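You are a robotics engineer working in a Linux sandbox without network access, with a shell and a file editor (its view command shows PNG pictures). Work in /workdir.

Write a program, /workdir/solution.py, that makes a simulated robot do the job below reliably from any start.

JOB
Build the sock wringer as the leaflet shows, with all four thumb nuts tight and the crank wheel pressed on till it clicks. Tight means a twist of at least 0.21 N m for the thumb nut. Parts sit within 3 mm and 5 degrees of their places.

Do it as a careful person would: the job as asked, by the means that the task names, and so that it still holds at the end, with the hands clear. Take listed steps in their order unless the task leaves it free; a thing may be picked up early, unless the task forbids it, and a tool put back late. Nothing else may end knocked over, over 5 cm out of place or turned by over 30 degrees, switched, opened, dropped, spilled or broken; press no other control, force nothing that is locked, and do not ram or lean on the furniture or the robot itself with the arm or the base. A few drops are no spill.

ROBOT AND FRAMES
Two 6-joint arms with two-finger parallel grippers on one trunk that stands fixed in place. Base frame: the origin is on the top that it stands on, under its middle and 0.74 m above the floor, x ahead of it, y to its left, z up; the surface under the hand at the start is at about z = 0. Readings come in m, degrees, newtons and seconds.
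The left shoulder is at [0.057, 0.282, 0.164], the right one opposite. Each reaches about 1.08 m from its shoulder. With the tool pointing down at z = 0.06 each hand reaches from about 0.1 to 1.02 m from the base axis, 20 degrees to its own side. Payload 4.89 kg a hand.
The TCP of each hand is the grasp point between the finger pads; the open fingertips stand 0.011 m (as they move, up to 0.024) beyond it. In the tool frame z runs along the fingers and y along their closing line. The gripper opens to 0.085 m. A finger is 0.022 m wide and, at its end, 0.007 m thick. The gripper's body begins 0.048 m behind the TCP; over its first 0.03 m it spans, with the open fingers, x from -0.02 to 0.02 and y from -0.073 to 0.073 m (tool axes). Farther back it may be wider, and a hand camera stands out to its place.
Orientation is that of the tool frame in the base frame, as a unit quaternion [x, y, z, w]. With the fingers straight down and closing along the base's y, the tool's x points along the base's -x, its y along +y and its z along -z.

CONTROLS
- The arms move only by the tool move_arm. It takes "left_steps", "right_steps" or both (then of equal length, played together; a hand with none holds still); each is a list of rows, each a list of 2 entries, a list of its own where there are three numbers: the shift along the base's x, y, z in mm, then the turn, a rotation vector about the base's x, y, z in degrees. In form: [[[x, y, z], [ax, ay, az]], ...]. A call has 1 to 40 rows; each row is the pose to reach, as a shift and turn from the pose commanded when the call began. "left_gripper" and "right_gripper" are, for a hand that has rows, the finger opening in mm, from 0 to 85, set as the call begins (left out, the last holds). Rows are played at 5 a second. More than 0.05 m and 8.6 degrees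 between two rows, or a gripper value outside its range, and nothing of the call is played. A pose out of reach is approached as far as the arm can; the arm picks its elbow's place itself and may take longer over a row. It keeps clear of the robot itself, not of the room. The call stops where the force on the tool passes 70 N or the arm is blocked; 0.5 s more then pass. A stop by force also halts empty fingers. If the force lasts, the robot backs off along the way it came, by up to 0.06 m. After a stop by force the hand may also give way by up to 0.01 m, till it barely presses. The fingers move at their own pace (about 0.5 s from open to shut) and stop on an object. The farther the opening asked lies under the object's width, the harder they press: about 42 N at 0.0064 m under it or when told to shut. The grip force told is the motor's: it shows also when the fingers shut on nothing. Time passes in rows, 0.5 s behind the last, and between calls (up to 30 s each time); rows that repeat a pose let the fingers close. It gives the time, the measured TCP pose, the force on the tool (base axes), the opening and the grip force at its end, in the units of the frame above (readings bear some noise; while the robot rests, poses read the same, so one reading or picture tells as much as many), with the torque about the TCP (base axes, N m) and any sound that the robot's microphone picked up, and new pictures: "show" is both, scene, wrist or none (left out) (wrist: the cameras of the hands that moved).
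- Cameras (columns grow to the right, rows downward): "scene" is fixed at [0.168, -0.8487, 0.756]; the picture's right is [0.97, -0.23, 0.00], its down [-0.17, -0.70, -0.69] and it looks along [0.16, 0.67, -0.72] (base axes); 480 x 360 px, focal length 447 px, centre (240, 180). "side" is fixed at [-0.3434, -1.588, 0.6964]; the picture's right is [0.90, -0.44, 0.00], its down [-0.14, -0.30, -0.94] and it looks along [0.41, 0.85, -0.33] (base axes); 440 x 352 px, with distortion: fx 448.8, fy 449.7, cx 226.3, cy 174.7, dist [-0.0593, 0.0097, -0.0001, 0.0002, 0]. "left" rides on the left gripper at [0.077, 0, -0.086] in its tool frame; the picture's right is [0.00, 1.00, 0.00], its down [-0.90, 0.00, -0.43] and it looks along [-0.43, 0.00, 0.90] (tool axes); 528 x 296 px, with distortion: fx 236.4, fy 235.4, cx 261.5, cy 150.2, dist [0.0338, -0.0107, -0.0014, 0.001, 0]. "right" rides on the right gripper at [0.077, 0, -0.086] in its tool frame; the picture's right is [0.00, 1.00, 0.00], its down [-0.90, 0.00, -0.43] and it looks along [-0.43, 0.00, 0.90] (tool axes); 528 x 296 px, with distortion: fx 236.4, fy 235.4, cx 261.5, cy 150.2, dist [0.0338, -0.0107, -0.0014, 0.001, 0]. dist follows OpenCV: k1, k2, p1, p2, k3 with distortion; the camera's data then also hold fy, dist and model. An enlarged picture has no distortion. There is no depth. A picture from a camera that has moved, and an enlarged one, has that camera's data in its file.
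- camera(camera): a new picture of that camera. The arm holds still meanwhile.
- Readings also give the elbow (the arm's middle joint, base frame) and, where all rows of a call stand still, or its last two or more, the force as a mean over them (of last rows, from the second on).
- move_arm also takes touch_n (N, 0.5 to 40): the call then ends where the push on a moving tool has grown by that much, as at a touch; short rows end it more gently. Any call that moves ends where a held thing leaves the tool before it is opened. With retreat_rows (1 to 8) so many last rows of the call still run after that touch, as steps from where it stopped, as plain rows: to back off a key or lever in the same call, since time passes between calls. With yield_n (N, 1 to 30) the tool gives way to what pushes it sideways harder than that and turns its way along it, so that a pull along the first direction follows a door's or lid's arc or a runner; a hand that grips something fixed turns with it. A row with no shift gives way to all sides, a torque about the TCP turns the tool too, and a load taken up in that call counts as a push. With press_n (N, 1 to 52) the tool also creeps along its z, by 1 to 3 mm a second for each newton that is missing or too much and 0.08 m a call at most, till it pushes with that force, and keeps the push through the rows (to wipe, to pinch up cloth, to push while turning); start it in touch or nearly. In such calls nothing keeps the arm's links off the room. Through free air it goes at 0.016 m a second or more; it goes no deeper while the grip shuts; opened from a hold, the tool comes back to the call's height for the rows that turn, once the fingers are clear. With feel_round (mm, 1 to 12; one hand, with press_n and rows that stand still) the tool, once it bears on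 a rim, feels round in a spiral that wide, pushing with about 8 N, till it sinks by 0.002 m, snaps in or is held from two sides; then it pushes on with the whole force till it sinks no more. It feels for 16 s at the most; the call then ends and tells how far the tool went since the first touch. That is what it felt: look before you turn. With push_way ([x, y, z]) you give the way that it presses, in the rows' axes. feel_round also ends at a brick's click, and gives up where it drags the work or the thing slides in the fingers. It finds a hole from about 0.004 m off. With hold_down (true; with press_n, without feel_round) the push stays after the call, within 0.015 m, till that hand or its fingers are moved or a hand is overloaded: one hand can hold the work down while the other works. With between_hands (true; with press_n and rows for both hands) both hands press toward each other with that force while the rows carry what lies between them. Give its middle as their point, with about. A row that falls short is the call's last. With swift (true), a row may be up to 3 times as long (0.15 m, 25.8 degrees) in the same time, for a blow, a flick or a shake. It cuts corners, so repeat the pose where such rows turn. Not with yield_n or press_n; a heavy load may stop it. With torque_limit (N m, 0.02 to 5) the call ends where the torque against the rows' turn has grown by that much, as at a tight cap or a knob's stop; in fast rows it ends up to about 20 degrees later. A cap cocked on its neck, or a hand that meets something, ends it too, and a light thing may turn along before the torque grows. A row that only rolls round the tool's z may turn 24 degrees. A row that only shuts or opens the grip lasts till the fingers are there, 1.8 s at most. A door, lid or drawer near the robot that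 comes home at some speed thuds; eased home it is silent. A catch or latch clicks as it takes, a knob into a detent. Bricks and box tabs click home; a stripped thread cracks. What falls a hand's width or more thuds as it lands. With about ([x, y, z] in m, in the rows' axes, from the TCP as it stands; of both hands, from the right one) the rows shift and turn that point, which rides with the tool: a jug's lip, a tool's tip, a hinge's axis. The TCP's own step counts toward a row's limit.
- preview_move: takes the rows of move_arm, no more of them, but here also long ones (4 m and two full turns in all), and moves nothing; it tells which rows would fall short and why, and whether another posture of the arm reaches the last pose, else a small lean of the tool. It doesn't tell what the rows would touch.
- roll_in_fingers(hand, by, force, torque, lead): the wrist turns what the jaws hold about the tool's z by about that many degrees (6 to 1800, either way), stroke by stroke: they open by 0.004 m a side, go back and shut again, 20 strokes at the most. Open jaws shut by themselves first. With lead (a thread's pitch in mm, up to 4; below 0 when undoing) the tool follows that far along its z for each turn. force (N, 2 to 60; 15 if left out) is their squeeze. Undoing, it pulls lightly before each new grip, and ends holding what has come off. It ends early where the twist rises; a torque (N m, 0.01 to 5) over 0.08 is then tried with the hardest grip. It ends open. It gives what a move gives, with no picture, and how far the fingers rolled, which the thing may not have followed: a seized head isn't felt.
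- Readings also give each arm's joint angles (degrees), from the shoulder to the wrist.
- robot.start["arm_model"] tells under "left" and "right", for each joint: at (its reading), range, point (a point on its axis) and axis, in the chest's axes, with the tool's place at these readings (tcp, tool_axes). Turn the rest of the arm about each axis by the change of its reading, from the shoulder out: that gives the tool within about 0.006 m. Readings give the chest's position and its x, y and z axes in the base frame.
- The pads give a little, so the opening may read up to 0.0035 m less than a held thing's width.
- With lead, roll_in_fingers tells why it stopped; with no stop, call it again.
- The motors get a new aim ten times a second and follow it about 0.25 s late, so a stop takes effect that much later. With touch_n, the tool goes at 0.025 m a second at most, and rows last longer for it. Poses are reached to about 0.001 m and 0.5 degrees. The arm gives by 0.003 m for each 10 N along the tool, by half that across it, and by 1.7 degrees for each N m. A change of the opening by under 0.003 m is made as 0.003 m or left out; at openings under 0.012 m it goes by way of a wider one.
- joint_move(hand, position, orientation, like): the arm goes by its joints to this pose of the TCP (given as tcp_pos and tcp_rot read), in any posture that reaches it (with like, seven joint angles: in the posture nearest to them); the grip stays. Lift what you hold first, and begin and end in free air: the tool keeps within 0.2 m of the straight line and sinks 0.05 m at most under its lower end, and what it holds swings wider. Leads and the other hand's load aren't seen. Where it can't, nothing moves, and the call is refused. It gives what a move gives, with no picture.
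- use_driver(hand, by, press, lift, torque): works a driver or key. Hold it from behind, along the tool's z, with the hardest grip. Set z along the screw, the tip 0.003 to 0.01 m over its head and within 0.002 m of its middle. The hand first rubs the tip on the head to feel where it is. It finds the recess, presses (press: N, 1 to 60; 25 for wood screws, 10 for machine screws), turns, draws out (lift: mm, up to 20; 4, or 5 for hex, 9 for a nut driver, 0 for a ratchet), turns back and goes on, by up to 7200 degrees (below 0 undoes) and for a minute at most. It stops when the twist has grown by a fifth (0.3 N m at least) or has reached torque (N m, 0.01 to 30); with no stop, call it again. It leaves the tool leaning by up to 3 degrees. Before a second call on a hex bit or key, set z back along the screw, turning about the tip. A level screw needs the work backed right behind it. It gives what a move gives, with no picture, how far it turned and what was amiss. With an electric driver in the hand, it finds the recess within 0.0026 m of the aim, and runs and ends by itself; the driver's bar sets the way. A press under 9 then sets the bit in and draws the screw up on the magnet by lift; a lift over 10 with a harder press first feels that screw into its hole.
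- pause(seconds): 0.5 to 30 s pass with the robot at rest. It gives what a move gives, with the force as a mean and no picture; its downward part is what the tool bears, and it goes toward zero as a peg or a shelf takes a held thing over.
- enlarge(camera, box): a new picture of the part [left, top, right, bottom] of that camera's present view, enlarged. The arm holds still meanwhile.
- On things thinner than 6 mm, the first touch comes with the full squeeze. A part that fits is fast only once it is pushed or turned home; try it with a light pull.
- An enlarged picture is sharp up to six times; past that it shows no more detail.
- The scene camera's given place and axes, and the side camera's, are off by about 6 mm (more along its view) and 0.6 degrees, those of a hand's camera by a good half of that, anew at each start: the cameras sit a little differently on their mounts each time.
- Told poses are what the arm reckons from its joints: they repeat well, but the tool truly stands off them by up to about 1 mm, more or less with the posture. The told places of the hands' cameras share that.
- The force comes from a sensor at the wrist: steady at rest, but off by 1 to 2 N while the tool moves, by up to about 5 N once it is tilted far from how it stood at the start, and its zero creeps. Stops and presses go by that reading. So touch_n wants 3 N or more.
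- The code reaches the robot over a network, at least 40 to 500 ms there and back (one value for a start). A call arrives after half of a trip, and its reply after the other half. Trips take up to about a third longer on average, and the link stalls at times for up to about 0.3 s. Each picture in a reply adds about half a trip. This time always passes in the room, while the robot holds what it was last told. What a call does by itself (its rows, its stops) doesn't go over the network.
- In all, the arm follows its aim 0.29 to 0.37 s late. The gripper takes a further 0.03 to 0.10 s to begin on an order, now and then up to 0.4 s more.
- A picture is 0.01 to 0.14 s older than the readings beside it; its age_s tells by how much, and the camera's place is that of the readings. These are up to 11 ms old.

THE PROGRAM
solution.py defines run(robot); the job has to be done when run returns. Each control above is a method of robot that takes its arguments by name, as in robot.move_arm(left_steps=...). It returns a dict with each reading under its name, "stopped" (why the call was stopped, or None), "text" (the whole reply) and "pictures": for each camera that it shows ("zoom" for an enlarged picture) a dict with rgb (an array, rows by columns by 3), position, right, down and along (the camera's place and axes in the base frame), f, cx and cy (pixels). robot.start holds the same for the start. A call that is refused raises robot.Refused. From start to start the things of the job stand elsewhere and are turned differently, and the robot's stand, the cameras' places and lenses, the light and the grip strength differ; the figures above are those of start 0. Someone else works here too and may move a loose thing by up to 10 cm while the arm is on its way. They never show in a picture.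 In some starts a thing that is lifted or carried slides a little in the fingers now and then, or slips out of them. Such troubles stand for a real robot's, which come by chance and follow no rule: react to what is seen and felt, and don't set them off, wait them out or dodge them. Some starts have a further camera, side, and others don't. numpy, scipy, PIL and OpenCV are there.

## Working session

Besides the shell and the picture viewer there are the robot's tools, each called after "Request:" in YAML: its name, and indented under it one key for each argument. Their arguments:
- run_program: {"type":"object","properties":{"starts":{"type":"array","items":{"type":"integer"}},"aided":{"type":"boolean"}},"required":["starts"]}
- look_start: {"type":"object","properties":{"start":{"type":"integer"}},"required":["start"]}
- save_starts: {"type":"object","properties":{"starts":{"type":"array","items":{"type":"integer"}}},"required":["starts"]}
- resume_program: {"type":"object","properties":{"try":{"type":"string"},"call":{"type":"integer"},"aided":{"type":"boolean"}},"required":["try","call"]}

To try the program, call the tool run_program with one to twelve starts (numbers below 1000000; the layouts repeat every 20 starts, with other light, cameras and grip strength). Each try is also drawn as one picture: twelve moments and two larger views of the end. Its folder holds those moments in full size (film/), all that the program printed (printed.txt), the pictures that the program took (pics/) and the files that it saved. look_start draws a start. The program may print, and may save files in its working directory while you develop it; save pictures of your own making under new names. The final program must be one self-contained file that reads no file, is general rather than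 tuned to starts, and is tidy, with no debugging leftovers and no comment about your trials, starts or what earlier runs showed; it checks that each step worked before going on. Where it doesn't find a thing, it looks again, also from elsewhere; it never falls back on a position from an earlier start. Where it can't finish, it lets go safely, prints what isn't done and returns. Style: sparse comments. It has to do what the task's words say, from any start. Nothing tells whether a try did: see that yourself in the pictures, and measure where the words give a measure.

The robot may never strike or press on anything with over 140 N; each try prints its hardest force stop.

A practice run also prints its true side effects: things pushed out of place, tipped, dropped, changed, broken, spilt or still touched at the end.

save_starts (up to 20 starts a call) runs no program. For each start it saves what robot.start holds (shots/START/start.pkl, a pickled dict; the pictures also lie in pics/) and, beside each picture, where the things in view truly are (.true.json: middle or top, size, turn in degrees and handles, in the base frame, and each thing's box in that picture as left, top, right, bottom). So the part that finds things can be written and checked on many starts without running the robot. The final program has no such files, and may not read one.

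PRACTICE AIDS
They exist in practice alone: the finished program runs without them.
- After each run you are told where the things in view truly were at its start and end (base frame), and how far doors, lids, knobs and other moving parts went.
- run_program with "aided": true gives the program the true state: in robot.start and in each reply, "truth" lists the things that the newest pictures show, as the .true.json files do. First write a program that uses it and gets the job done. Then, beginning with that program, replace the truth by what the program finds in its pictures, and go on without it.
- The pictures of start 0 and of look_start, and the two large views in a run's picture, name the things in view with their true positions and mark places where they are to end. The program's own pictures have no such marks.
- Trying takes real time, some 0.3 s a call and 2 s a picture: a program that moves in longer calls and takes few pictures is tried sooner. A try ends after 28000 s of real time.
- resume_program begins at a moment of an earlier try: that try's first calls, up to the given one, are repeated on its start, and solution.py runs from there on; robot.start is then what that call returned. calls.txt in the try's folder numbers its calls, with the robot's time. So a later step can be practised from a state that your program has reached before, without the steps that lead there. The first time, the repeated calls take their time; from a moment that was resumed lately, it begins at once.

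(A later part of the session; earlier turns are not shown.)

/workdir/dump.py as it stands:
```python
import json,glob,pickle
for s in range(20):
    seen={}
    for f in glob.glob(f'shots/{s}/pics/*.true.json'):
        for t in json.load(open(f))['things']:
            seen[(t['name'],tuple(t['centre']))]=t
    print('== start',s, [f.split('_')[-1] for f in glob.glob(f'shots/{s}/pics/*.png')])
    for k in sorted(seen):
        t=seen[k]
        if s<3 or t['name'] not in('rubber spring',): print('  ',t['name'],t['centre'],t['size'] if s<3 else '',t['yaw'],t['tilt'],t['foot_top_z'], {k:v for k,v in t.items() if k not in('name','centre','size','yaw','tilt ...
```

View /workdir/pics/m0.png

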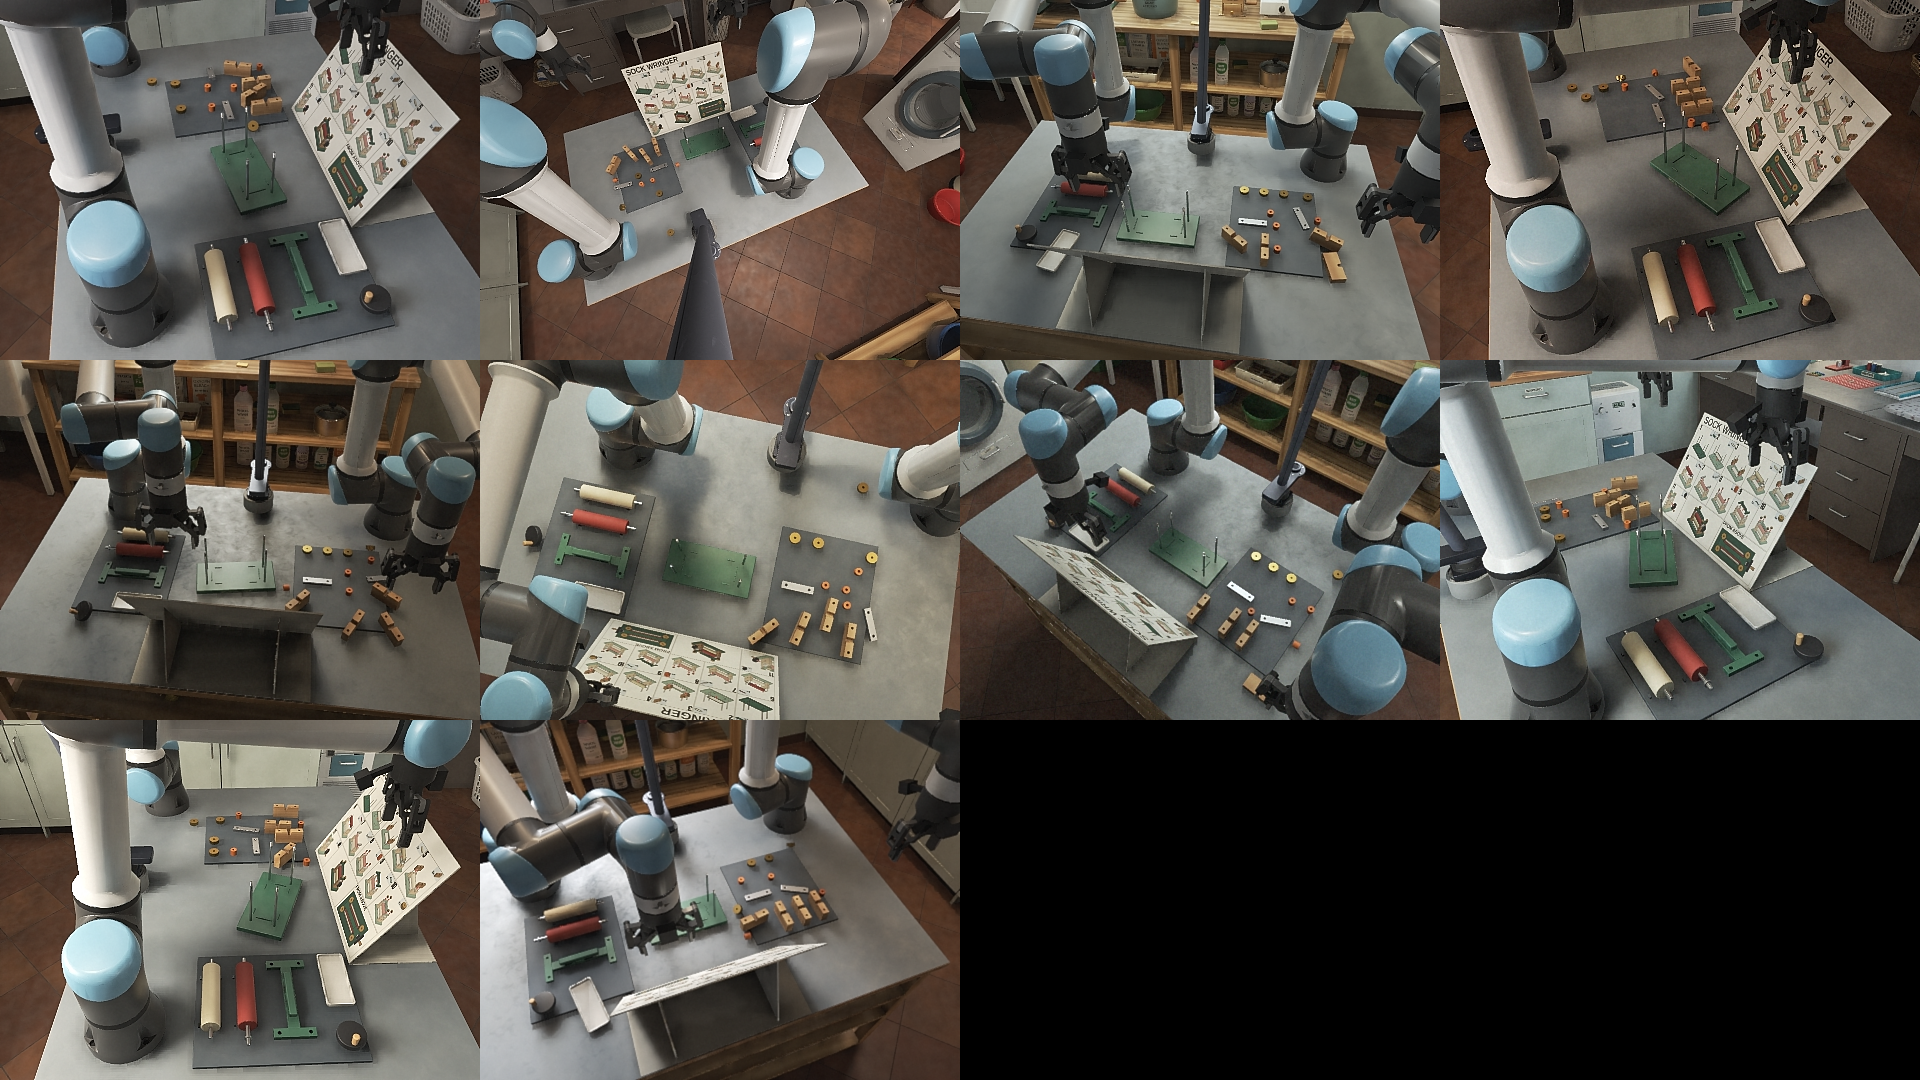

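View /workdir/pics/m1.png

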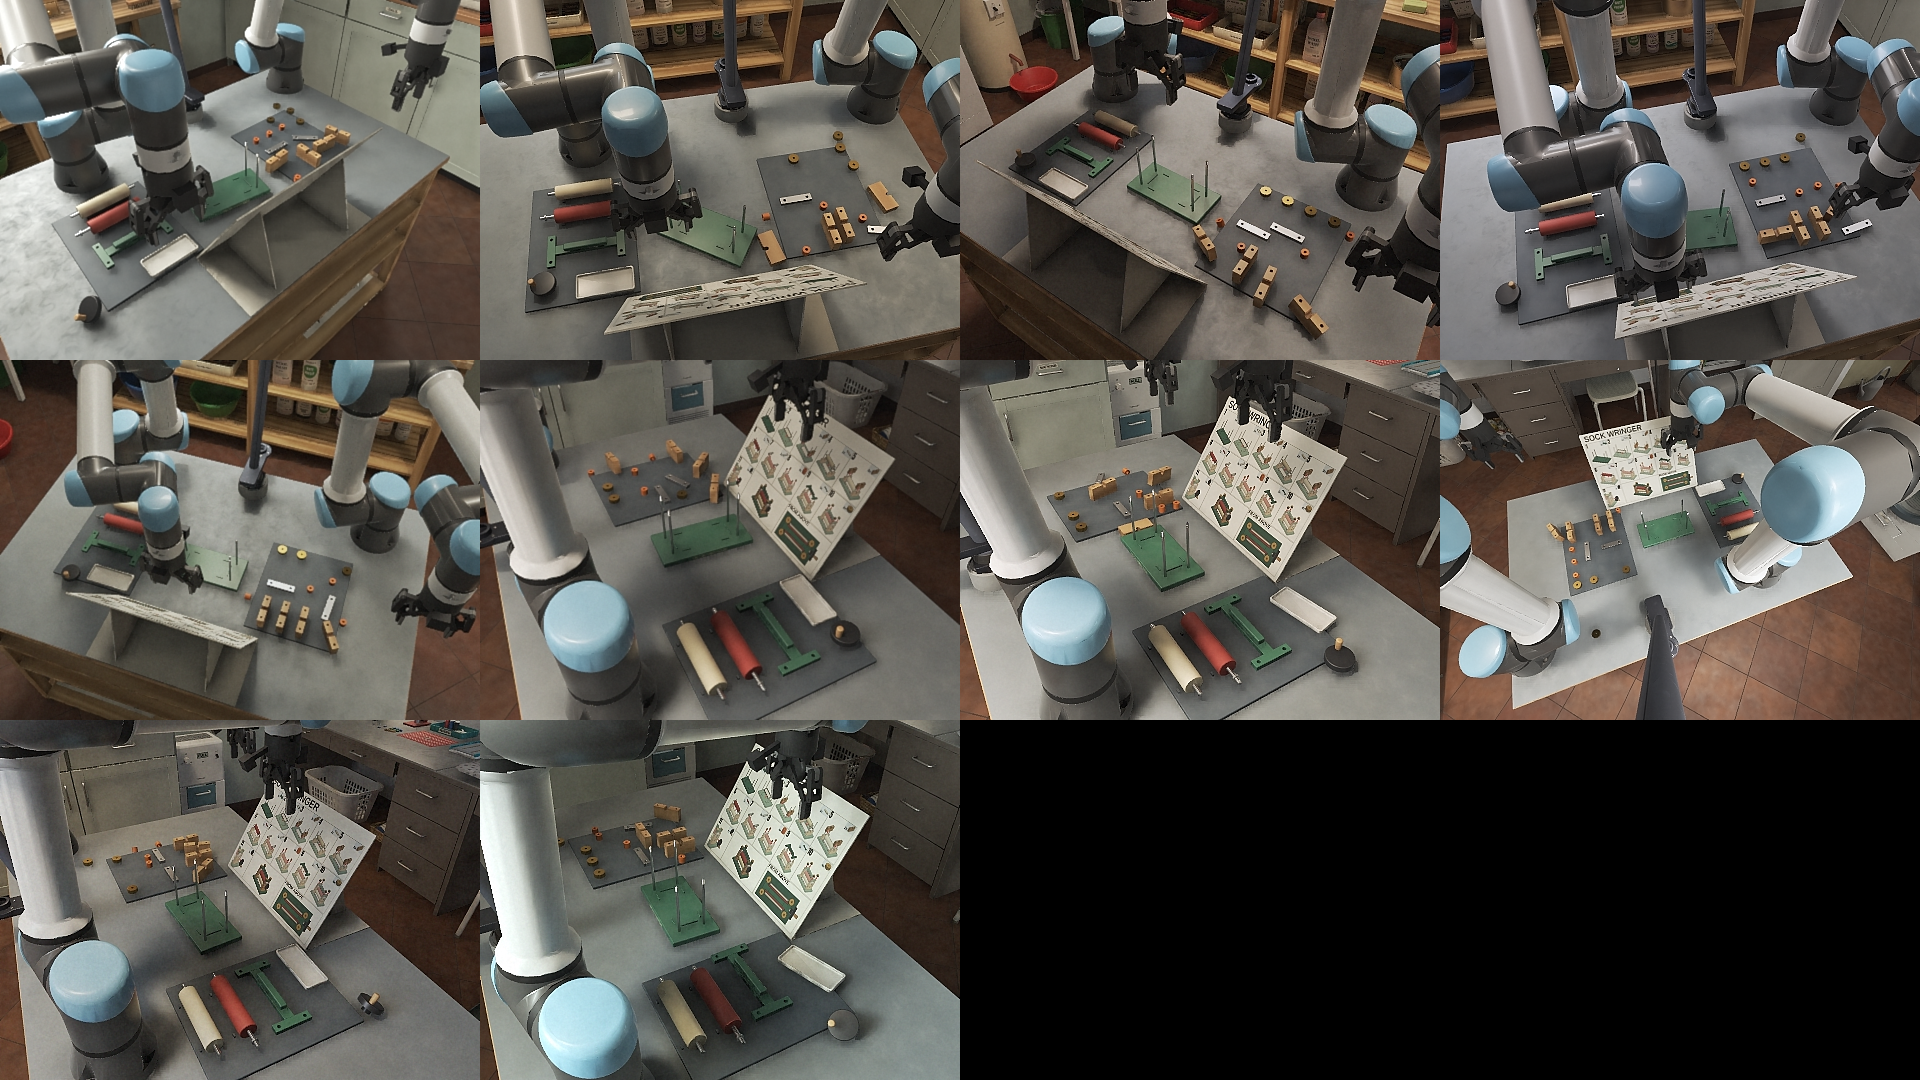

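```bash
cd /workdir; python3 dump.py | tail -50; python3 dump.py | grep -c .; python3 - <<'E'
import json,glob
for s in range(20):
    seen={}
    for f in glob.glob(f'shots/{s}/pics/*.true.json'):
        for t in json.load(open(f))['things']:
            seen[(t['name'],tuple(t['centre']))]=t
    print(s,[(t['centre'],t['tilt']) for k,t in sorted(seen.items()) if 'spring' in k[0]])
E
```

```text
   bearing block [0.342, 0.0, 0.009]  100.0 90 [0.0, 0.018] {}
   bearing block [0.445, 0.074, 0.027]  -90.0 0 [0.008, 0.045] {}
   bearing block [0.508, 0.193, 0.025]  110.0 9 [0.0, 0.049] {}
   drip tray [0.507, -0.44, 0.013]  102.0 0 [0.008, 0.018] {}
   drive roller [0.29, -0.433, 0.026]  -180.0 90 [0.006, 0.046] {}
   keeper plate [0.345, 0.095, 0.013]  0.0 0 [0.008, 0.018] {}
   keeper plate [0.358, 0.289, 0.012]  153.0 10 [0.0, 0.023] {}
   lower roller [0.222, -0.425, 0.026]  -180.0 90 [0.006, 0.046] {}
   thumb nut [0.223, 0.245, 0.016]  -90.0 0 [0.008, 0.023] {}
   top bridge [0.378, -0.425, 0.019]  -90.0 0 [0.008, 0.03] {}
   wringer base [0.345, -0.13, 0.069]  -90.0 0 [0.0, 0.139] {}
== start 17 ['scene.png', 'left.png', 'right.png', 'side.png']
   bearing block [0.445, 0.074, 0.027]  -90.0 0 [0.008, 0.045] {}
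   bearing block [0.445, 0.128, 0.027]  -90.0 0 [0.008, 0.045] {}
   bearing block [0.445, 0.236, 0.027]  -90.0 0 [0.008, 0.045] {}
   bearing block [0.466, 0.294, 0.024]  114.0 14 [0.0, 0.047] {}
   drip tray [0.477, -0.385, 0.013]  -90.0 0 [0.008, 0.018] {}
   drive roller [0.29, -0.433, 0.026]  180.0 90 [0.006, 0.046] {}
   keeper plate [0.345, 0.095, 0.013]  0.0 0 [0.008, 0.018] {}
   keeper plate [0.348, 0.19, 0.013]  -95.0 0 [0.008, 0.018] {}
   lower roller [0.222, -0.425, 0.026]  180.0 90 [0.006, 0.046] {}
   thumb nut [0.223, 0.245, 0.016]  -90.0 0 [0.008, 0.023] {}
   top bridge [0.378, -0.425, 0.019]  -90.0 0 [0.008, 0.03] {}
   wringer base [0.345, -0.13, 0.069]  -90.0 0 [0.0, 0.139] {}
== start 18 ['scene.png', 'left.png', 'right.png', 'side.png']
   bearing block [0.429, 0.054, 0.027]  -55.0 0 [0.008, 0.045] {}
   bearing block [0.445, 0.128, 0.027]  -90.0 0 [0.008, 0.045] {}
   bearing block [0.445, 0.236, 0.027]  -90.0 0 [0.008, 0.045] {}
   bearing block [0.462, 0.182, 0.027]  -107.0 0 [0.008, 0.045] {}
   drip tray [0.477, -0.385, 0.013]  -90.0 0 [0.008, 0.018] {}
   drive roller [0.29, -0.433, 0.026]  180.0 90 [0.006, 0.046] {}
   keeper plate [0.345, 0.095, 0.013]  0.0 0 [0.008, 0.018] {}
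   keeper plate [0.345, 0.215, 0.013]  0.0 0 [0.008, 0.018] {}
   lower roller [0.222, -0.425, 0.026]  180.0 90 [0.006, 0.046] {}
   thumb nut [0.223, 0.245, 0.016]  -90.0 0 [0.008, 0.023] {}
   top bridge [0.378, -0.425, 0.019]  -90.0 0 [0.008, 0.03] {}
   wringer base [0.344, -0.135, 0.069]  -86.0 0 [0.0, 0.139] {}
== start 19 ['scene.png', 'left.png', 'right.png', 'side.png']
   bearing block [0.38, 0.272, 0.027]  178.0 0 [0.008, 0.045] {}
   bearing block [0.445, 0.174, 0.027]  -90.0 0 [0.008, 0.045] {}
   bearing block [0.445, 0.228, 0.027]  -90.0 0 [0.008, 0.045] {}
   bearing block [0.489, 0.362, 0.027]  -140.0 0 [0.008, 0.045] {}
   drip tray [0.501, -0.333, 0.013]  110.0 0 [0.008, 0.018] {}
   drive roller [0.29, -0.333, 0.026]  -180.0 90 [0.006, 0.046] {}
   keeper plate [0.345, 0.195, 0.013]  0.0 0 [0.008, 0.018] {}
   keeper plate [0.391, 0.345, 0.013]  -102.0 0 [0.008, 0.018] {}
   lower roller [0.222, -0.325, 0.026]  -180.0 90 [0.006, 0.046] {}
   thumb nut [0.171, 0.371, 0.008]  -169.0 0 [0.0, 0.015] {}
   top bridge [0.378, -0.303, 0.019]  -90.0 0 [0.008, 0.03] {}
   wringer base [0.345, -0.038, 0.069]  -93.0 0 [0.0, 0.139] {}
272
0 [([0.305, 0.116, 0.016], 0), ([0.31, 0.208, 0.016], 0), ([0.382, 0.192, 0.016], 0), ([0.48, 0.279, 0.016], 0)]
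1 [([0.293, 0.136, 0.016], 0), ([0.294, 0.186, 0.016], 0), ([0.33, 0.012, 0.008], 90), ([0.362, 0.293, 0.008], 90)]
2 [([0.306, 0.245, 0.016], 0), ([0.318, 0.378, 0.016], 0), ([0.353, 0.261, 0.016], 0), ([0.432, 0.263, 0.016], 0)]
3 [([0.282, 0.235, 0.016], 0), ([0.383, 0.294, 0.008], 90), ([0.417, 0.031, 0.016], 0), ([0.45, 0.016, 0.008], 90)]
4 [([0.246, 0.351, 0.016], 0), ([0.306, 0.281, 0.016], 0), ([0.374, 0.11, 0.008], 90), ([0.377, 0.281, 0.016], 0)]
5 [([0.273, 0.236, 0.016], 0), ([0.325, 0.161, 0.016], 0), ([0.325, 0.213, 0.016], 0), ([0.362, 0.221, 0.016], 0)]
6 [([0.275, 0.276, 0.016], 0), ([0.284, 0.223, 0.016], 0), ([0.379, 0.152, 0.016], 0), ([0.38, 0.294, 0.008], 90)]
7 [([0.279, 0.184, 0.016], 0), ([0.279, 0.242, 0.016], 0), ([0.402, 0.041, 0.016], 0), ([0.423, 0.25, 0.016], 0)]
8 [([0.279, 0.118, 0.016], 0), ([0.301, 0.317, 0.016], 0), ([0.483, 0.071, 0.008], 0), ([0.493, 0.254, 0.016], 0)]
9 [([0.279, 0.168, 0.016], 0), ([0.296, 0.259, 0.016], 0), ([0.403, 0.375, 0.016], 0), ([0.461, 0.114, 0.008], 90)]
10 [([0.279, 0.068, 0.016], 0), ([0.279, 0.126, 0.016], 0), ([0.279, 0.184, 0.016], 0), ([0.489, 0.036, 0.016], 0)]
11 [([0.378, 0.01, 0.008], 90), ([0.379, 0.156, 0.016], 0), ([0.431, 0.238, 0.016], 0), ([0.488, 0.077, 0.016], 0)]
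12 [([0.236, 0.439, 0.008], 0), ([0.344, 0.372, 0.016], 0), ([0.366, 0.169, 0.011], 30), ([0.406, 0.247, 0.016], 0)]
13 [([0.279, 0.068, 0.016], 0), ([0.333, 0.234, 0.016], 0), ([0.341, 0.177, 0.016], 0), ([0.343, 0.297, 0.008], 90)]
14 [([0.285, 0.333, 0.016], 0), ([0.33, 0.278, 0.016], 0), ([0.4, 0.389, 0.008], 0), ([0.405, 0.114, 0.008], 90)]
15 [([0.202, 0.289, 0.008], 0), ([0.306, 0.126, 0.016], 0), ([0.313, 0.229, 0.016], 0), ([0.388, 0.296, 0.008], 90)]
16 [([0.418, 0.142, 0.016], 0), ([0.437, 0.041, 0.016], 0), ([0.446, 0.298, 0.008], 90), ([0.478, 0.037, 0.016], 0)]
17 [([0.262, 0.245, 0.016], 0), ([0.318, 0.243, 0.016], 0), ([0.372, 0.245, 0.016], 0), ([0.493, 0.035, 0.016], 0)]
18 [([0.291, 0.291, 0.011], 31), ([0.304, 0.175, 0.016], 0), ([0.31, 0.213, 0.016], 0), ([0.369, 0.294, 0.008], 90)]
19 [([0.274, 0.339, 0.016], 0), ([0.274, 0.376, 0.016], 0), ([0.329, 0.265, 0.016], 0), ([0.432, 0.134, 0.016], 0)]
```

```bash
cd /workdir; cat > solution.py <<'E'
import numpy as np, pickle
from scipy.spatial.transform import Rotation as Rot
from PIL import Image

DOWN = Rot.from_quat([0,1,0,0])
def run(robot):
    st = robot.start
    cmd = {h:(np.array(st[h+'_tcp_pos']), Rot.from_quat(st[h+'_tcp_rot'])) for h in ('left','right')}
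    def go(h,p,R,**k):
        p0,R0 = cmd[h]
        d = np.array(p)-p0; rv=(R*R0.inv()).as_rotvec(degrees=True)
        n=int(max(1,np.ceil(np.linalg.norm(d)/0.04),np.ceil(np.linalg.norm(rv)/8)))
        rows=[[list(d*1000*(i+1)/n),list(rv*(i+1)/n)] for i in range(n)]
        r=robot.move_arm(**{h+'_steps':rows},**k)
        print(r['text'])
        cmd[h]=(np.array(p),R)
        return r
    go('right',[0.40,-0.13,0.36],DOWN)
    go('right',[0.38,-0.13,0.27],Rot.from_euler('y',-30,degrees=True)*DOWN)
    r=robot.camera(camera='right')
    print(r.keys(), r['text'])
    for j in range(3):
        for i in range(4):
            x0=88+i*88; y0=0+j*75
            r=robot.enlarge(camera='right',box=[x0,y0,x0+100,y0+85])
            z=r['pictures']['zoom']
            print({k:(v if k!='rgb' else v.shape) for k,v in z.items()})
    r=robot.enlarge(camera='right',box=[0,0,528,296])
    z=r['pictures']['zoom']
    print({k:(v if k!='rgb' else v.shape) for k,v in z.items()})
    print(r['text'])
E
```

```text
(no output)
```

Request:
run_program:
  starts: [0]
  aided: true

```text
start 0: the program ran to its end; ended at 10 s after 16 calls; force stops 0; side effects: none; picture: runs/002_start0/film.png
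truly, at the start (base frame, m): wringer base middle [0.34, -0.141, 0.069], turned -83.0 degrees; bearing block middle [0.411, 0.268, 0.027], turned 64.0 degrees; rubber spring middle [0.31, 0.208, 0.016], turned 0.0 degrees; bearing block middle [0.445, 0.182, 0.027], turned -90.0 degrees; rubber spring middle [0.305, 0.116, 0.016], turned 79.0 degrees; bearing block middle [0.425, 0.131, 0.027], turned 120.0 degrees; rubber spring middle [0.382, 0.192, 0.016], turned 9.0 degrees; bearing block middle [0.445, 0.074, 0.027], turned -90.0 degrees; rubber spring middle [0.48, 0.279, 0.016], turned -107.0 degrees; keeper plate middle [0.332, 0.282, 0.013], turned -2.0 degrees; keeper plate middle [0.345, 0.095, 0.013], turned 0.0 degrees; lower roller middle [0.222, -0.425, 0.026], turned 180.0 degrees; drive roller middle [0.29, -0.433, 0.026], turned 180.0 degrees; top bridge middle [0.378, -0.425, 0.019], turned -90.0 degrees; drip tray middle [0.477, -0.385, 0.013], turned -90.0 degrees; thumb nut middle [0.223, 0.245, 0.016], turned -90.0 degrees
truly, at the end (base frame, m): wringer base middle [0.34, -0.141, 0.069], turned -83.0 degrees; bearing block middle [0.411, 0.268, 0.027], turned 64.0 degrees; rubber spring middle [0.31, 0.208, 0.016], turned 0.0 degrees; bearing block middle [0.445, 0.182, 0.027], turned -90.0 degrees; rubber spring middle [0.305, 0.116, 0.016], turned 79.0 degrees; bearing block middle [0.425, 0.131, 0.027], turned 120.0 degrees; rubber spring middle [0.382, 0.192, 0.016], turned 9.0 degrees; bearing block middle [0.445, 0.074, 0.027], turned -90.0 degrees; rubber spring middle [0.48, 0.279, 0.016], turned -107.0 degrees; keeper plate middle [0.332, 0.282, 0.013], turned -2.0 degrees; keeper plate middle [0.345, 0.095, 0.013], turned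 0.0 degrees; lower roller middle [0.222, -0.425, 0.026], turned 180.0 degrees; drive roller middle [0.29, -0.433, 0.026], turned 180.0 degrees; top bridge middle [0.378, -0.425, 0.019], turned -90.0 degrees; drip tray middle [0.477, -0.385, 0.013], turned -90.0 degrees; thumb nut middle [0.223, 0.245, 0.016], turned -90.0 degrees
), 'f': 832.6, 'cx': -221.0, 'cy': 521.3, 'age_s': 0.106, 'rgb': (296, 528, 3)}
{'position': array([ 0.2708, -0.1301,  0.3065]), 'right': array([0.0013, 1.    , 0.0011]), 'down': array([ 0.5698, -0.0016,  0.8217]), 'along': array([ 8.217e-01, -4.000e-04, -5.699e-01]), 'f': 824.7, 'cx': 690.2, 'cy': 261.5, 'age_s': 0.115, 'rgb': (296, 528, 3)}
{'position': array([ 0.2708, -0.1301,  0.3065]), 'right': array([0.0013, 1.    , 0.0011]), 'down': array([ 0.5698, -0.0016,  0.8217]), 'along': array([ 8.217e-01, -3.000e-04, -5.698e-01]), 'f': 824.0, 'cx': 387.1, 'cy': 261.8, 'age_s': 0.1, 'rgb': (296, 528, 3)}
{'position': array([ 0.2708, -0.1301,  0.3065]), 'right': array([0.0013, 1.    , 0.0011]), 'down': array([ 0.5698, -0.0016,  0.8217]), 'along': array([ 8.217e-01, -4.000e-04, -5.698e-01]), 'f': 824.0, 'cx': 82.2, 'cy': 261.8, 'age_s': 0.105, 'rgb': (296, 528, 3)}
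{'position': array([ 0.2708, -0.1301,  0.3065]), 'right': array([0.0013, 1.    , 0.0011]), 'down': array([ 0.5698, -0.0016,  0.8217]), 'along': array([ 8.217e-01, -4.000e-04, -5.698e-01]), 'f': 827.8, 'cx': -220.2, 'cy': 261.6, 'age_s': 0.09, 'rgb': (296, 528, 3)}
{'position': array([ 0.2708, -0.1301,  0.3065]), 'right': array([0.0013, 1.    , 0.0011]), 'down': array([ 0.5699, -0.0016,  0.8217]), 'along': array([ 8.217e-01, -4.000e-04, -5.699e-01]), 'f': 824.7, 'cx': 690.3, 'cy': 0.5, 'age_s': 0.109, 'rgb': (296, 528, 3)}
{'position': array([ 0.2707, -0.1301,  0.3065]), 'right': array([0.0013, 1.    , 0.0011]), 'down': array([ 0.5699, -0.0016,  0.8217]), 'along': array([ 8.217e-01, -4.000e-04, -5.699e-01]), 'f': 823.1, 'cx': 387.0, 'cy': 0.5, 'age_s': 0.094, 'rgb': (296, 528, 3)}
{'position': array([ 0.2707, -0.1301,  0.3065]), 'right': array([0.0013, 1.    , 0.0011]), 'down': array([ 0.5699, -0.0016,  0.8217]), 'along': array([ 8.217e-01, -4.000e-04, -5.699e-01]), 'f': 823.1, 'cx': 82.4, 'cy': 0.5, 'age_s': 0.102, 'rgb': (296, 528, 3)}
{'position': array([ 0.2707, -0.1301,  0.3065]), 'right': array([0.0013, 1.    , 0.0011]), 'down': array([ 0.5699, -0.0016,  0.8217]), 'along': array([ 8.217e-01, -4.000e-04, -5.699e-01]), 'f': 826.3, 'cx': -219.6, 'cy': 0.5, 'age_s': 0.097, 'rgb': (296, 528, 3)}
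{'position': array([ 0.2707, -0.1301,  0.3065]), 'right': array([0.0013, 1.    , 0.0011]), 'down': array([ 0.5699, -0.0016,  0.8217]), 'along': array([ 8.217e-01, -4.000e-04, -5.699e-01]), 'f': 238.6, 'cx': 262.3, 'cy': 149.6, 'age_s': 0.093, 'rgb': (296, 528, 3)}
1.01 times; it has an f, cx and cy of its own
```

```bash
cd /workdir; ls -R runs/002_start0; cat runs/002_start0/calls.txt; head -50 runs/002_start0/printed.txt; cat runs/002_start0/pics/*right*.true.json | head -5
```

```text
runs/002_start0:
calls.txt
film
film.png
pics
printed.txt
solution.py

runs/002_start0/film:
00_0s.png
01_0s.png
02_0s.png
03_5s.png
04_5s.png
05_5s.png
06_5s.png
07_5s.png
08_5s.png
09_10s.png
10_10s.png
11_10s.png

runs/002_start0/pics:
000_left.json
000_left.png
000_right.json
000_right.png
000_scene.json
000_scene.png
000_side.json
000_side.png
003_right.json
003_right.png
004_zoom.json
004_zoom.png
005_zoom.json
005_zoom.png
006_zoom.json
006_zoom.png
007_zoom.json
007_zoom.png
009_zoom.json
009_zoom.png
010_zoom.json
010_zoom.png
011_zoom.json
011_zoom.png
012_zoom.json
012_zoom.png
013_zoom.json
013_zoom.png
014_zoom.json
014_zoom.png
015_zoom.json
015_zoom.png
016_zoom.json
016_zoom.png
017_zoom.json
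017_zoom.png
1 1.6 s move_arm
2 3.3 s move_arm
3 3.6 s camera
4 4.1 s enlarge
5 4.5 s enlarge
6 5.0 s enlarge
7 5.4 s enlarge
8 5.9 s enlarge
9 6.3 s enlarge
10 6.8 s enlarge
11 7.2 s enlarge
12 7.7 s enlarge
13 8.1 s enlarge
14 8.6 s enlarge
15 9.0 s enlarge
16 9.5 s enlarge
time_s: 1.6
left_tcp_pos: [0.5753, 0.2737, 0.3021]
left_tcp_rot: [0.0, 1.0, 0.0, 0.0]
left_wrist_force: [0.0, 0.2, 0.2]
left_wrist_torque: [-0.03, 0.0, 0.0]
left_opening: 0.0851
left_grasp_force: 0.0
left_joint angles: [1.3, 3.9, 0.0, 92.5, 96.5, 90.0, 1.3]
left_elbow: [0.0889, 0.412, 0.5881]
right_tcp_pos: [0.3997, -0.1299, 0.3603]
right_tcp_rot: [0.001, 1.0, 0.0, 0.002]
right_wrist_force: [0.0, 0.6, 0.2]
right_wrist_torque: [-0.07, 0.0, 0.0]
right_opening: 0.0851
right_grasp_force: 0.1
right_joint angles: [23.1, -8.9, 0.0, 96.3, 87.5, 90.1, 23.2]
right_elbow: [-0.0031, -0.439, 0.5839]
right joints allow a turn about the tool's z of: [150.0, -190.0]
chest position: [0.0002, 0.0, 0.1638]
chest axes: [[1.0, -0.0001, 0.0], [0.0001, 1.0, 0.0], [0.0, 0.0, 1.0]]
time_s: 3.3
left_tcp_pos: [0.5753, 0.2737, 0.3021]
left_tcp_rot: [0.0, 1.0, 0.0, 0.0]
left_wrist_force: [-0.1, 0.1, 0.3]
left_wrist_torque: [-0.01, -0.01, 0.0]
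left_opening: 0.0851
left_grasp_force: 0.1
left_joint angles: [1.3, 3.9, 0.0, 92.5, 96.5, 90.0, 1.3]
left_elbow: [0.0889, 0.412, 0.5881]
right_tcp_pos: [0.3799, -0.1303, 0.2705]
right_tcp_rot: [0.001, 0.966, 0.001, 0.257]
right_wrist_force: [-0.4, 0.2, 0.8]
right_wrist_torque: [-0.01, 0.04, 0.0]
right_opening: 0.0851
right_grasp_force: 0.0
right_joint angles: [33.0, -18.5, 0.0, 127.9, 135.1, 105.7, 29.6]
right_elbow: [-0.0568, -0.488, 0.567]
right joints allow a turn about the tool's z of: [140.0, -200.0]
chest position: [0.0002, 0.0, 0.1638]
chest axes: [[1.0, -0.0001, 0.0], [0.0001, 1.0, 0.0], [0.0, 0.0, 1.0]]
dict_keys(['stopped', 'text', 'taken', 'truth', 'pictures']) taken
{'position': array([ 0.2707, -0.1301,  0.3065]), 'right': array([0.0012, 1.    , 0.0011]), 'down': array([ 0.5698, -0.0016,  0.8217]), 'along': array([ 8.217e-01, -4.000e-04, -5.698e-01]), 'f': 832.6, 'cx': 692.6, 'cy': 522.4, 'age_s': 0.117, 'rgb': (296, 528, 3)}
{'position': array([ 0.2708, -0.1301,  0.3065]), 'right': array([0.0013, 1.    , 0.0011]), 'down': array([ 0.5699, -0.0016,  0.8217]), 'along': array([ 8.217e-01, -4.000e-04, -5.699e-01]), 'f': 839.9, 'cx': 389.2, 'cy': 527.0, 'age_s': 0.103, 'rgb': (296, 528, 3)}
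{'position': array([ 0.2708, -0.1301,  0.3065]), 'right': array([0.0013, 1.    , 0.0011]), 'down': array([ 0.5699, -0.0016,  0.8217]), 'along': array([ 8.217e-01, -4.000e-04, -5.699e-01]), 'f': 837.4, 'cx': 80.1, 'cy': 525.5, 'age_s': 0.111, 'rgb': (296, 528, 3)}
{'position': array([ 0.2708, -0.1301,  0.3065]), 'right': array([0.0013, 1.    , 0.0011]), 'down': array([ 0.5698, -0.0016,  0.8217]), 'along': array([ 8.217e-01, -4.000e-04, -5.699e-01]), 'f': 832.6, 'cx': -221.0, 'cy': 521.3, 'age_s': 0.106, 'rgb': (296, 528, 3)}
{'position': array([ 0.2708, -0.1301,  0.3065]), 'right': array([0.0013, 1.    , 0.0011]), 'down': array([ 0.5698, -0.0016,  0.8217]), 'along': array([ 8.217e-01, -4.000e-04, -5.699e-01]), 'f': 824.7, 'cx': 690.2, 'cy': 261.5, 'age_s': 0.115, 'rgb': (296, 528, 3)}
{'position': array([ 0.2708, -0.1301,  0.3065]), 'right': array([0.0013, 1.    , 0.0011]), 'down': array([ 0.5698, -0.0016,  0.8217]), 'along': array([ 8.217e-01, -3.000e-04, -5.698e-01]), 'f': 824.0, 'cx': 387.1, 'cy': 261.8, 'age_s': 0.1, 'rgb': (296, 528, 3)}
{'position': array([ 0.2708, -0.1301,  0.3065]), 'right': array([0.0013, 1.    , 0.0011]), 'down': array([ 0.5698, -0.0016,  0.8217]), 'along': array([ 8.217e-01, -4.000e-04, -5.698e-01]), 'f': 824.0, 'cx': 82.2, 'cy': 261.8, 'age_s': 0.105, 'rgb': (296, 528, 3)}
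{'position': array([ 0.2708, -0.1301,  0.3065]), 'right': array([0.0013, 1.    , 0.0011]), 'down': array([ 0.5698, -0.0016,  0.8217]), 'along': array([ 8.217e-01, -4.000e-04, -5.698e-01]), 'f': 827.8, 'cx': -220.2, 'cy': 261.6, 'age_s': 0.09, 'rgb': (296, 528, 3)}
{'position': array([ 0.2708, -0.1301,  0.3065]), 'right': array([0.0013, 1.    , 0.0011]), 'down': array([ 0.5699, -0.0016,  0.8217]), 'along': array([ 8.217e-01, -4.000e-04, -5.699e-01]), 'f': 824.7, 'cx': 690.3, 'cy': 0.5, 'age_s': 0.109, 'rgb': (296, 528, 3)}cat: 'runs/002_start0/pics/*right*.true.json': No such file or directory
```

View /workdir/runs/002_start0/film.png

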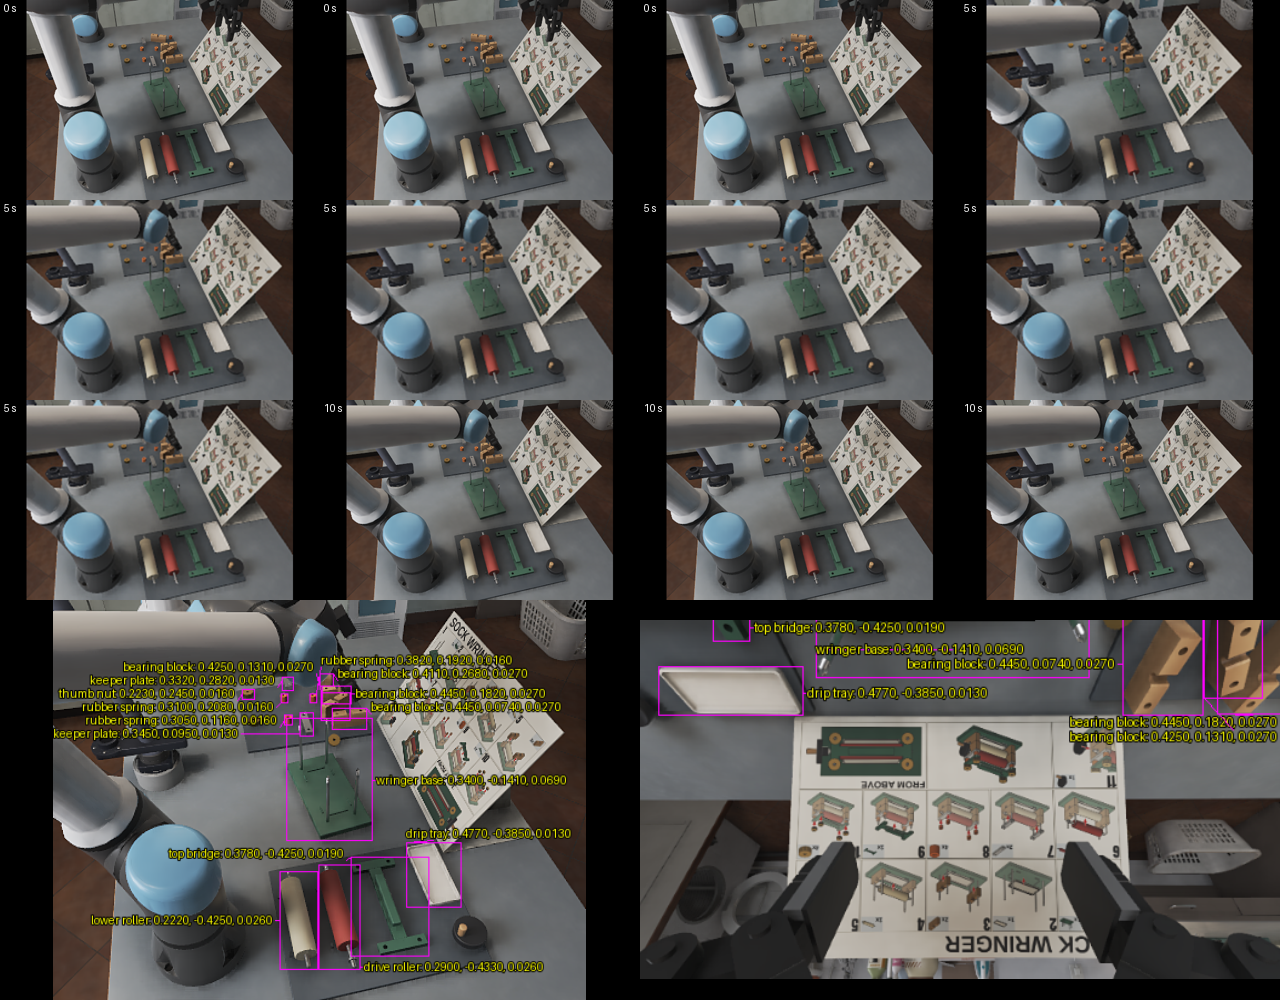

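```bash
cd /workdir; python3 - <<'E'
from PIL import Image
import glob,json
W=Image.new('RGB',(1500,850))
for f in sorted(glob.glob('runs/002_start0/pics/*zoom.png'))[:12]:
    c=json.load(open(f[:-3]+'json'))
    im=Image.open(f); s=830/c['f']
    im=im.resize((int(528*s),int(296*s)),Image.LANCZOS)
    W.paste(im,(int(700-c['cx']*s),int(530-c['cy']*s)))
W.rotate(180).save('pics/leaf.png')
E
```

```text
(no output)
```

View /workdir/pics/leaf.png

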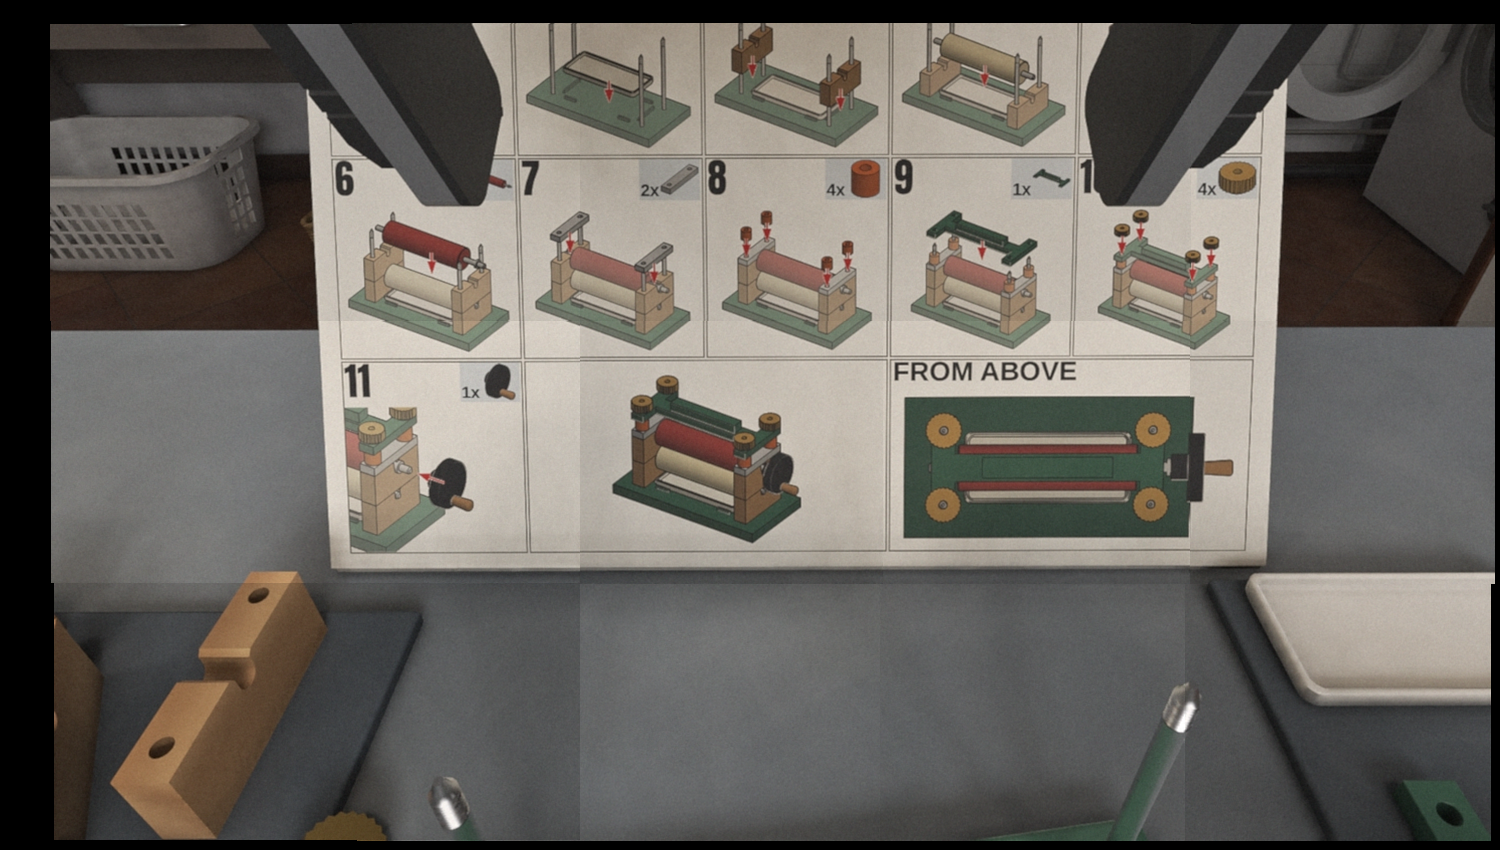

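```bash
cd /workdir; cat > solution.py <<'E'
import numpy as np, pickle
from scipy.spatial.transform import Rotation as Rot
from PIL import Image

DOWN = Rot.from_quat([0,1,0,0])
def run(robot):
    st = robot.start
    cmd = {h:(np.array(st[h+'_tcp_pos']), Rot.from_quat(st[h+'_tcp_rot'])) for h in ('left','right')}
    def go(h,p,R,**k):
        p0,R0 = cmd[h]
        d = np.array(p)-p0; rv=(R*R0.inv()).as_rotvec(degrees=True)
        n=int(max(1,np.ceil(np.linalg.norm(d)/0.04),np.ceil(np.linalg.norm(rv)/8)))
        rows=[[list(d*1000*(i+1)/n),list(rv*(i+1)/n)] for i in range(n)]
        r=robot.move_arm(**{h+'_steps':rows},**k)
        print(r['stopped'])
        cmd[h]=(np.array(p),R)
        return r
    def zoom(name,box):
        r=robot.enlarge(camera='right',box=[int(b) for b in box])
        z=r['pictures']['zoom']
        pickle.dump(z,open(name+'.pkl','wb'))
    go('right',[0.40,-0.13,0.36],DOWN)
    go('right',[0.38,-0.13,0.34],Rot.from_euler('y',-45,degrees=True)*DOWN)
    r=robot.camera(camera='right')
    for j in range(4):
        for i in range(4):
            x0=96+i*84; y0=0+j*46
            zoom(f'a{j}{i}',[x0,y0,x0+88,y0+49])
    go('right',[0.40,-0.13,0.22],Rot.from_euler('y',-30,degrees=True)*DOWN)
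    r=robot.camera(camera='right')
    for j in range(2):
        for i in range(4):
            x0=80+i*90; y0=45+j*50
            zoom(f'b{j}{i}',[x0,y0,x0+96,y0+54])
E
```

```text
(no output)
```

Request:
run_program:
  starts: [0]

```text
start 0: the program ran to its end; ended at 17 s after 29 calls; force stops 0; side effects: none; picture: runs/003_start0/film.png
truly, at the start (base frame, m): wringer base middle [0.34, -0.141, 0.069], turned -83.0 degrees; bearing block middle [0.411, 0.268, 0.027], turned 64.0 degrees; rubber spring middle [0.31, 0.208, 0.016], turned 0.0 degrees; bearing block middle [0.445, 0.182, 0.027], turned -90.0 degrees; rubber spring middle [0.305, 0.116, 0.016], turned 79.0 degrees; bearing block middle [0.425, 0.131, 0.027], turned 120.0 degrees; rubber spring middle [0.382, 0.192, 0.016], turned 9.0 degrees; bearing block middle [0.445, 0.074, 0.027], turned -90.0 degrees; rubber spring middle [0.48, 0.279, 0.016], turned -107.0 degrees; keeper plate middle [0.332, 0.282, 0.013], turned -2.0 degrees; keeper plate middle [0.345, 0.095, 0.013], turned 0.0 degrees; lower roller middle [0.222, -0.425, 0.026], turned 180.0 degrees; drive roller middle [0.29, -0.433, 0.026], turned 180.0 degrees; top bridge middle [0.378, -0.425, 0.019], turned -90.0 degrees; drip tray middle [0.477, -0.385, 0.013], turned -90.0 degrees; thumb nut middle [0.223, 0.245, 0.016], turned -90.0 degrees
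truly, at the end (base frame, m): wringer base middle [0.34, -0.141, 0.069], turned -83.0 degrees; bearing block middle [0.411, 0.268, 0.027], turned 64.0 degrees; bearing block middle [0.445, 0.182, 0.027], turned -90.0 degrees; rubber spring middle [0.305, 0.116, 0.016], turned 79.0 degrees; bearing block middle [0.425, 0.131, 0.027], turned 120.0 degrees; bearing block middle [0.445, 0.074, 0.027], turned -90.0 degrees; rubber spring middle [0.48, 0.279, 0.016], turned -107.0 degrees; keeper plate middle [0.332, 0.282, 0.013], turned -2.0 degrees; keeper plate middle [0.345, 0.095, 0.013], turned 0.0 degrees; lower roller middle [0.222, -0.425, 0.026], turned 180.0 degrees; drive roller middle [0.29, -0.433, 0.026], turned 180.0 degrees; top bridge middle [0.378, -0.425, 0.019], turned -90.0 degrees; drip tray middle [0.477, -0.385, 0.013], turned -90.0 degrees; thumb nut middle [0.223, 0.125, 0.016], turned -90.0 degrees; thumb nut middle [0.395, 0.02, 0.011], turned 7.0 degrees; crank wheel middle [0.487, -0.515, 0.032], turned -173.0 degrees
None
None
None
```

```bash
cd /workdir; ls runs/003_start0; python3 - <<'E'
from PIL import Image
import glob,json,pickle,numpy as np
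for g in 'ab':
    fs=sorted(glob.glob(f'runs/003_start0/{g}??.pkl'))
    W=Image.new('RGB',(2200,1300 if g=='a' else 700))
    c0=pickle.load(open(fs[0],'rb'))
    for f in fs:
        c=pickle.load(open(f,'rb'))
        im=Image.fromarray(c['rgb']); s=c0['f']/c['f']
        im=im.resize((int(528*s),int(296*s)),Image.LANCZOS)
        W.paste(im,(int(c0['cx']-c['cx']*s),int(c0['cy']-c['cy']*s)))
    W.rotate(180).save(f'pics/leaf{g}.png')
E
```

```text
a00.pkl
a01.pkl
a02.pkl
a03.pkl
a10.pkl
a11.pkl
a12.pkl
a13.pkl
a20.pkl
a21.pkl
a22.pkl
a23.pkl
a30.pkl
a31.pkl
a32.pkl
a33.pkl
b00.pkl
b01.pkl
b02.pkl
b03.pkl
b10.pkl
b11.pkl
b12.pkl
b13.pkl
calls.txt
film
film.png
pics
printed.txt
solution.py
```

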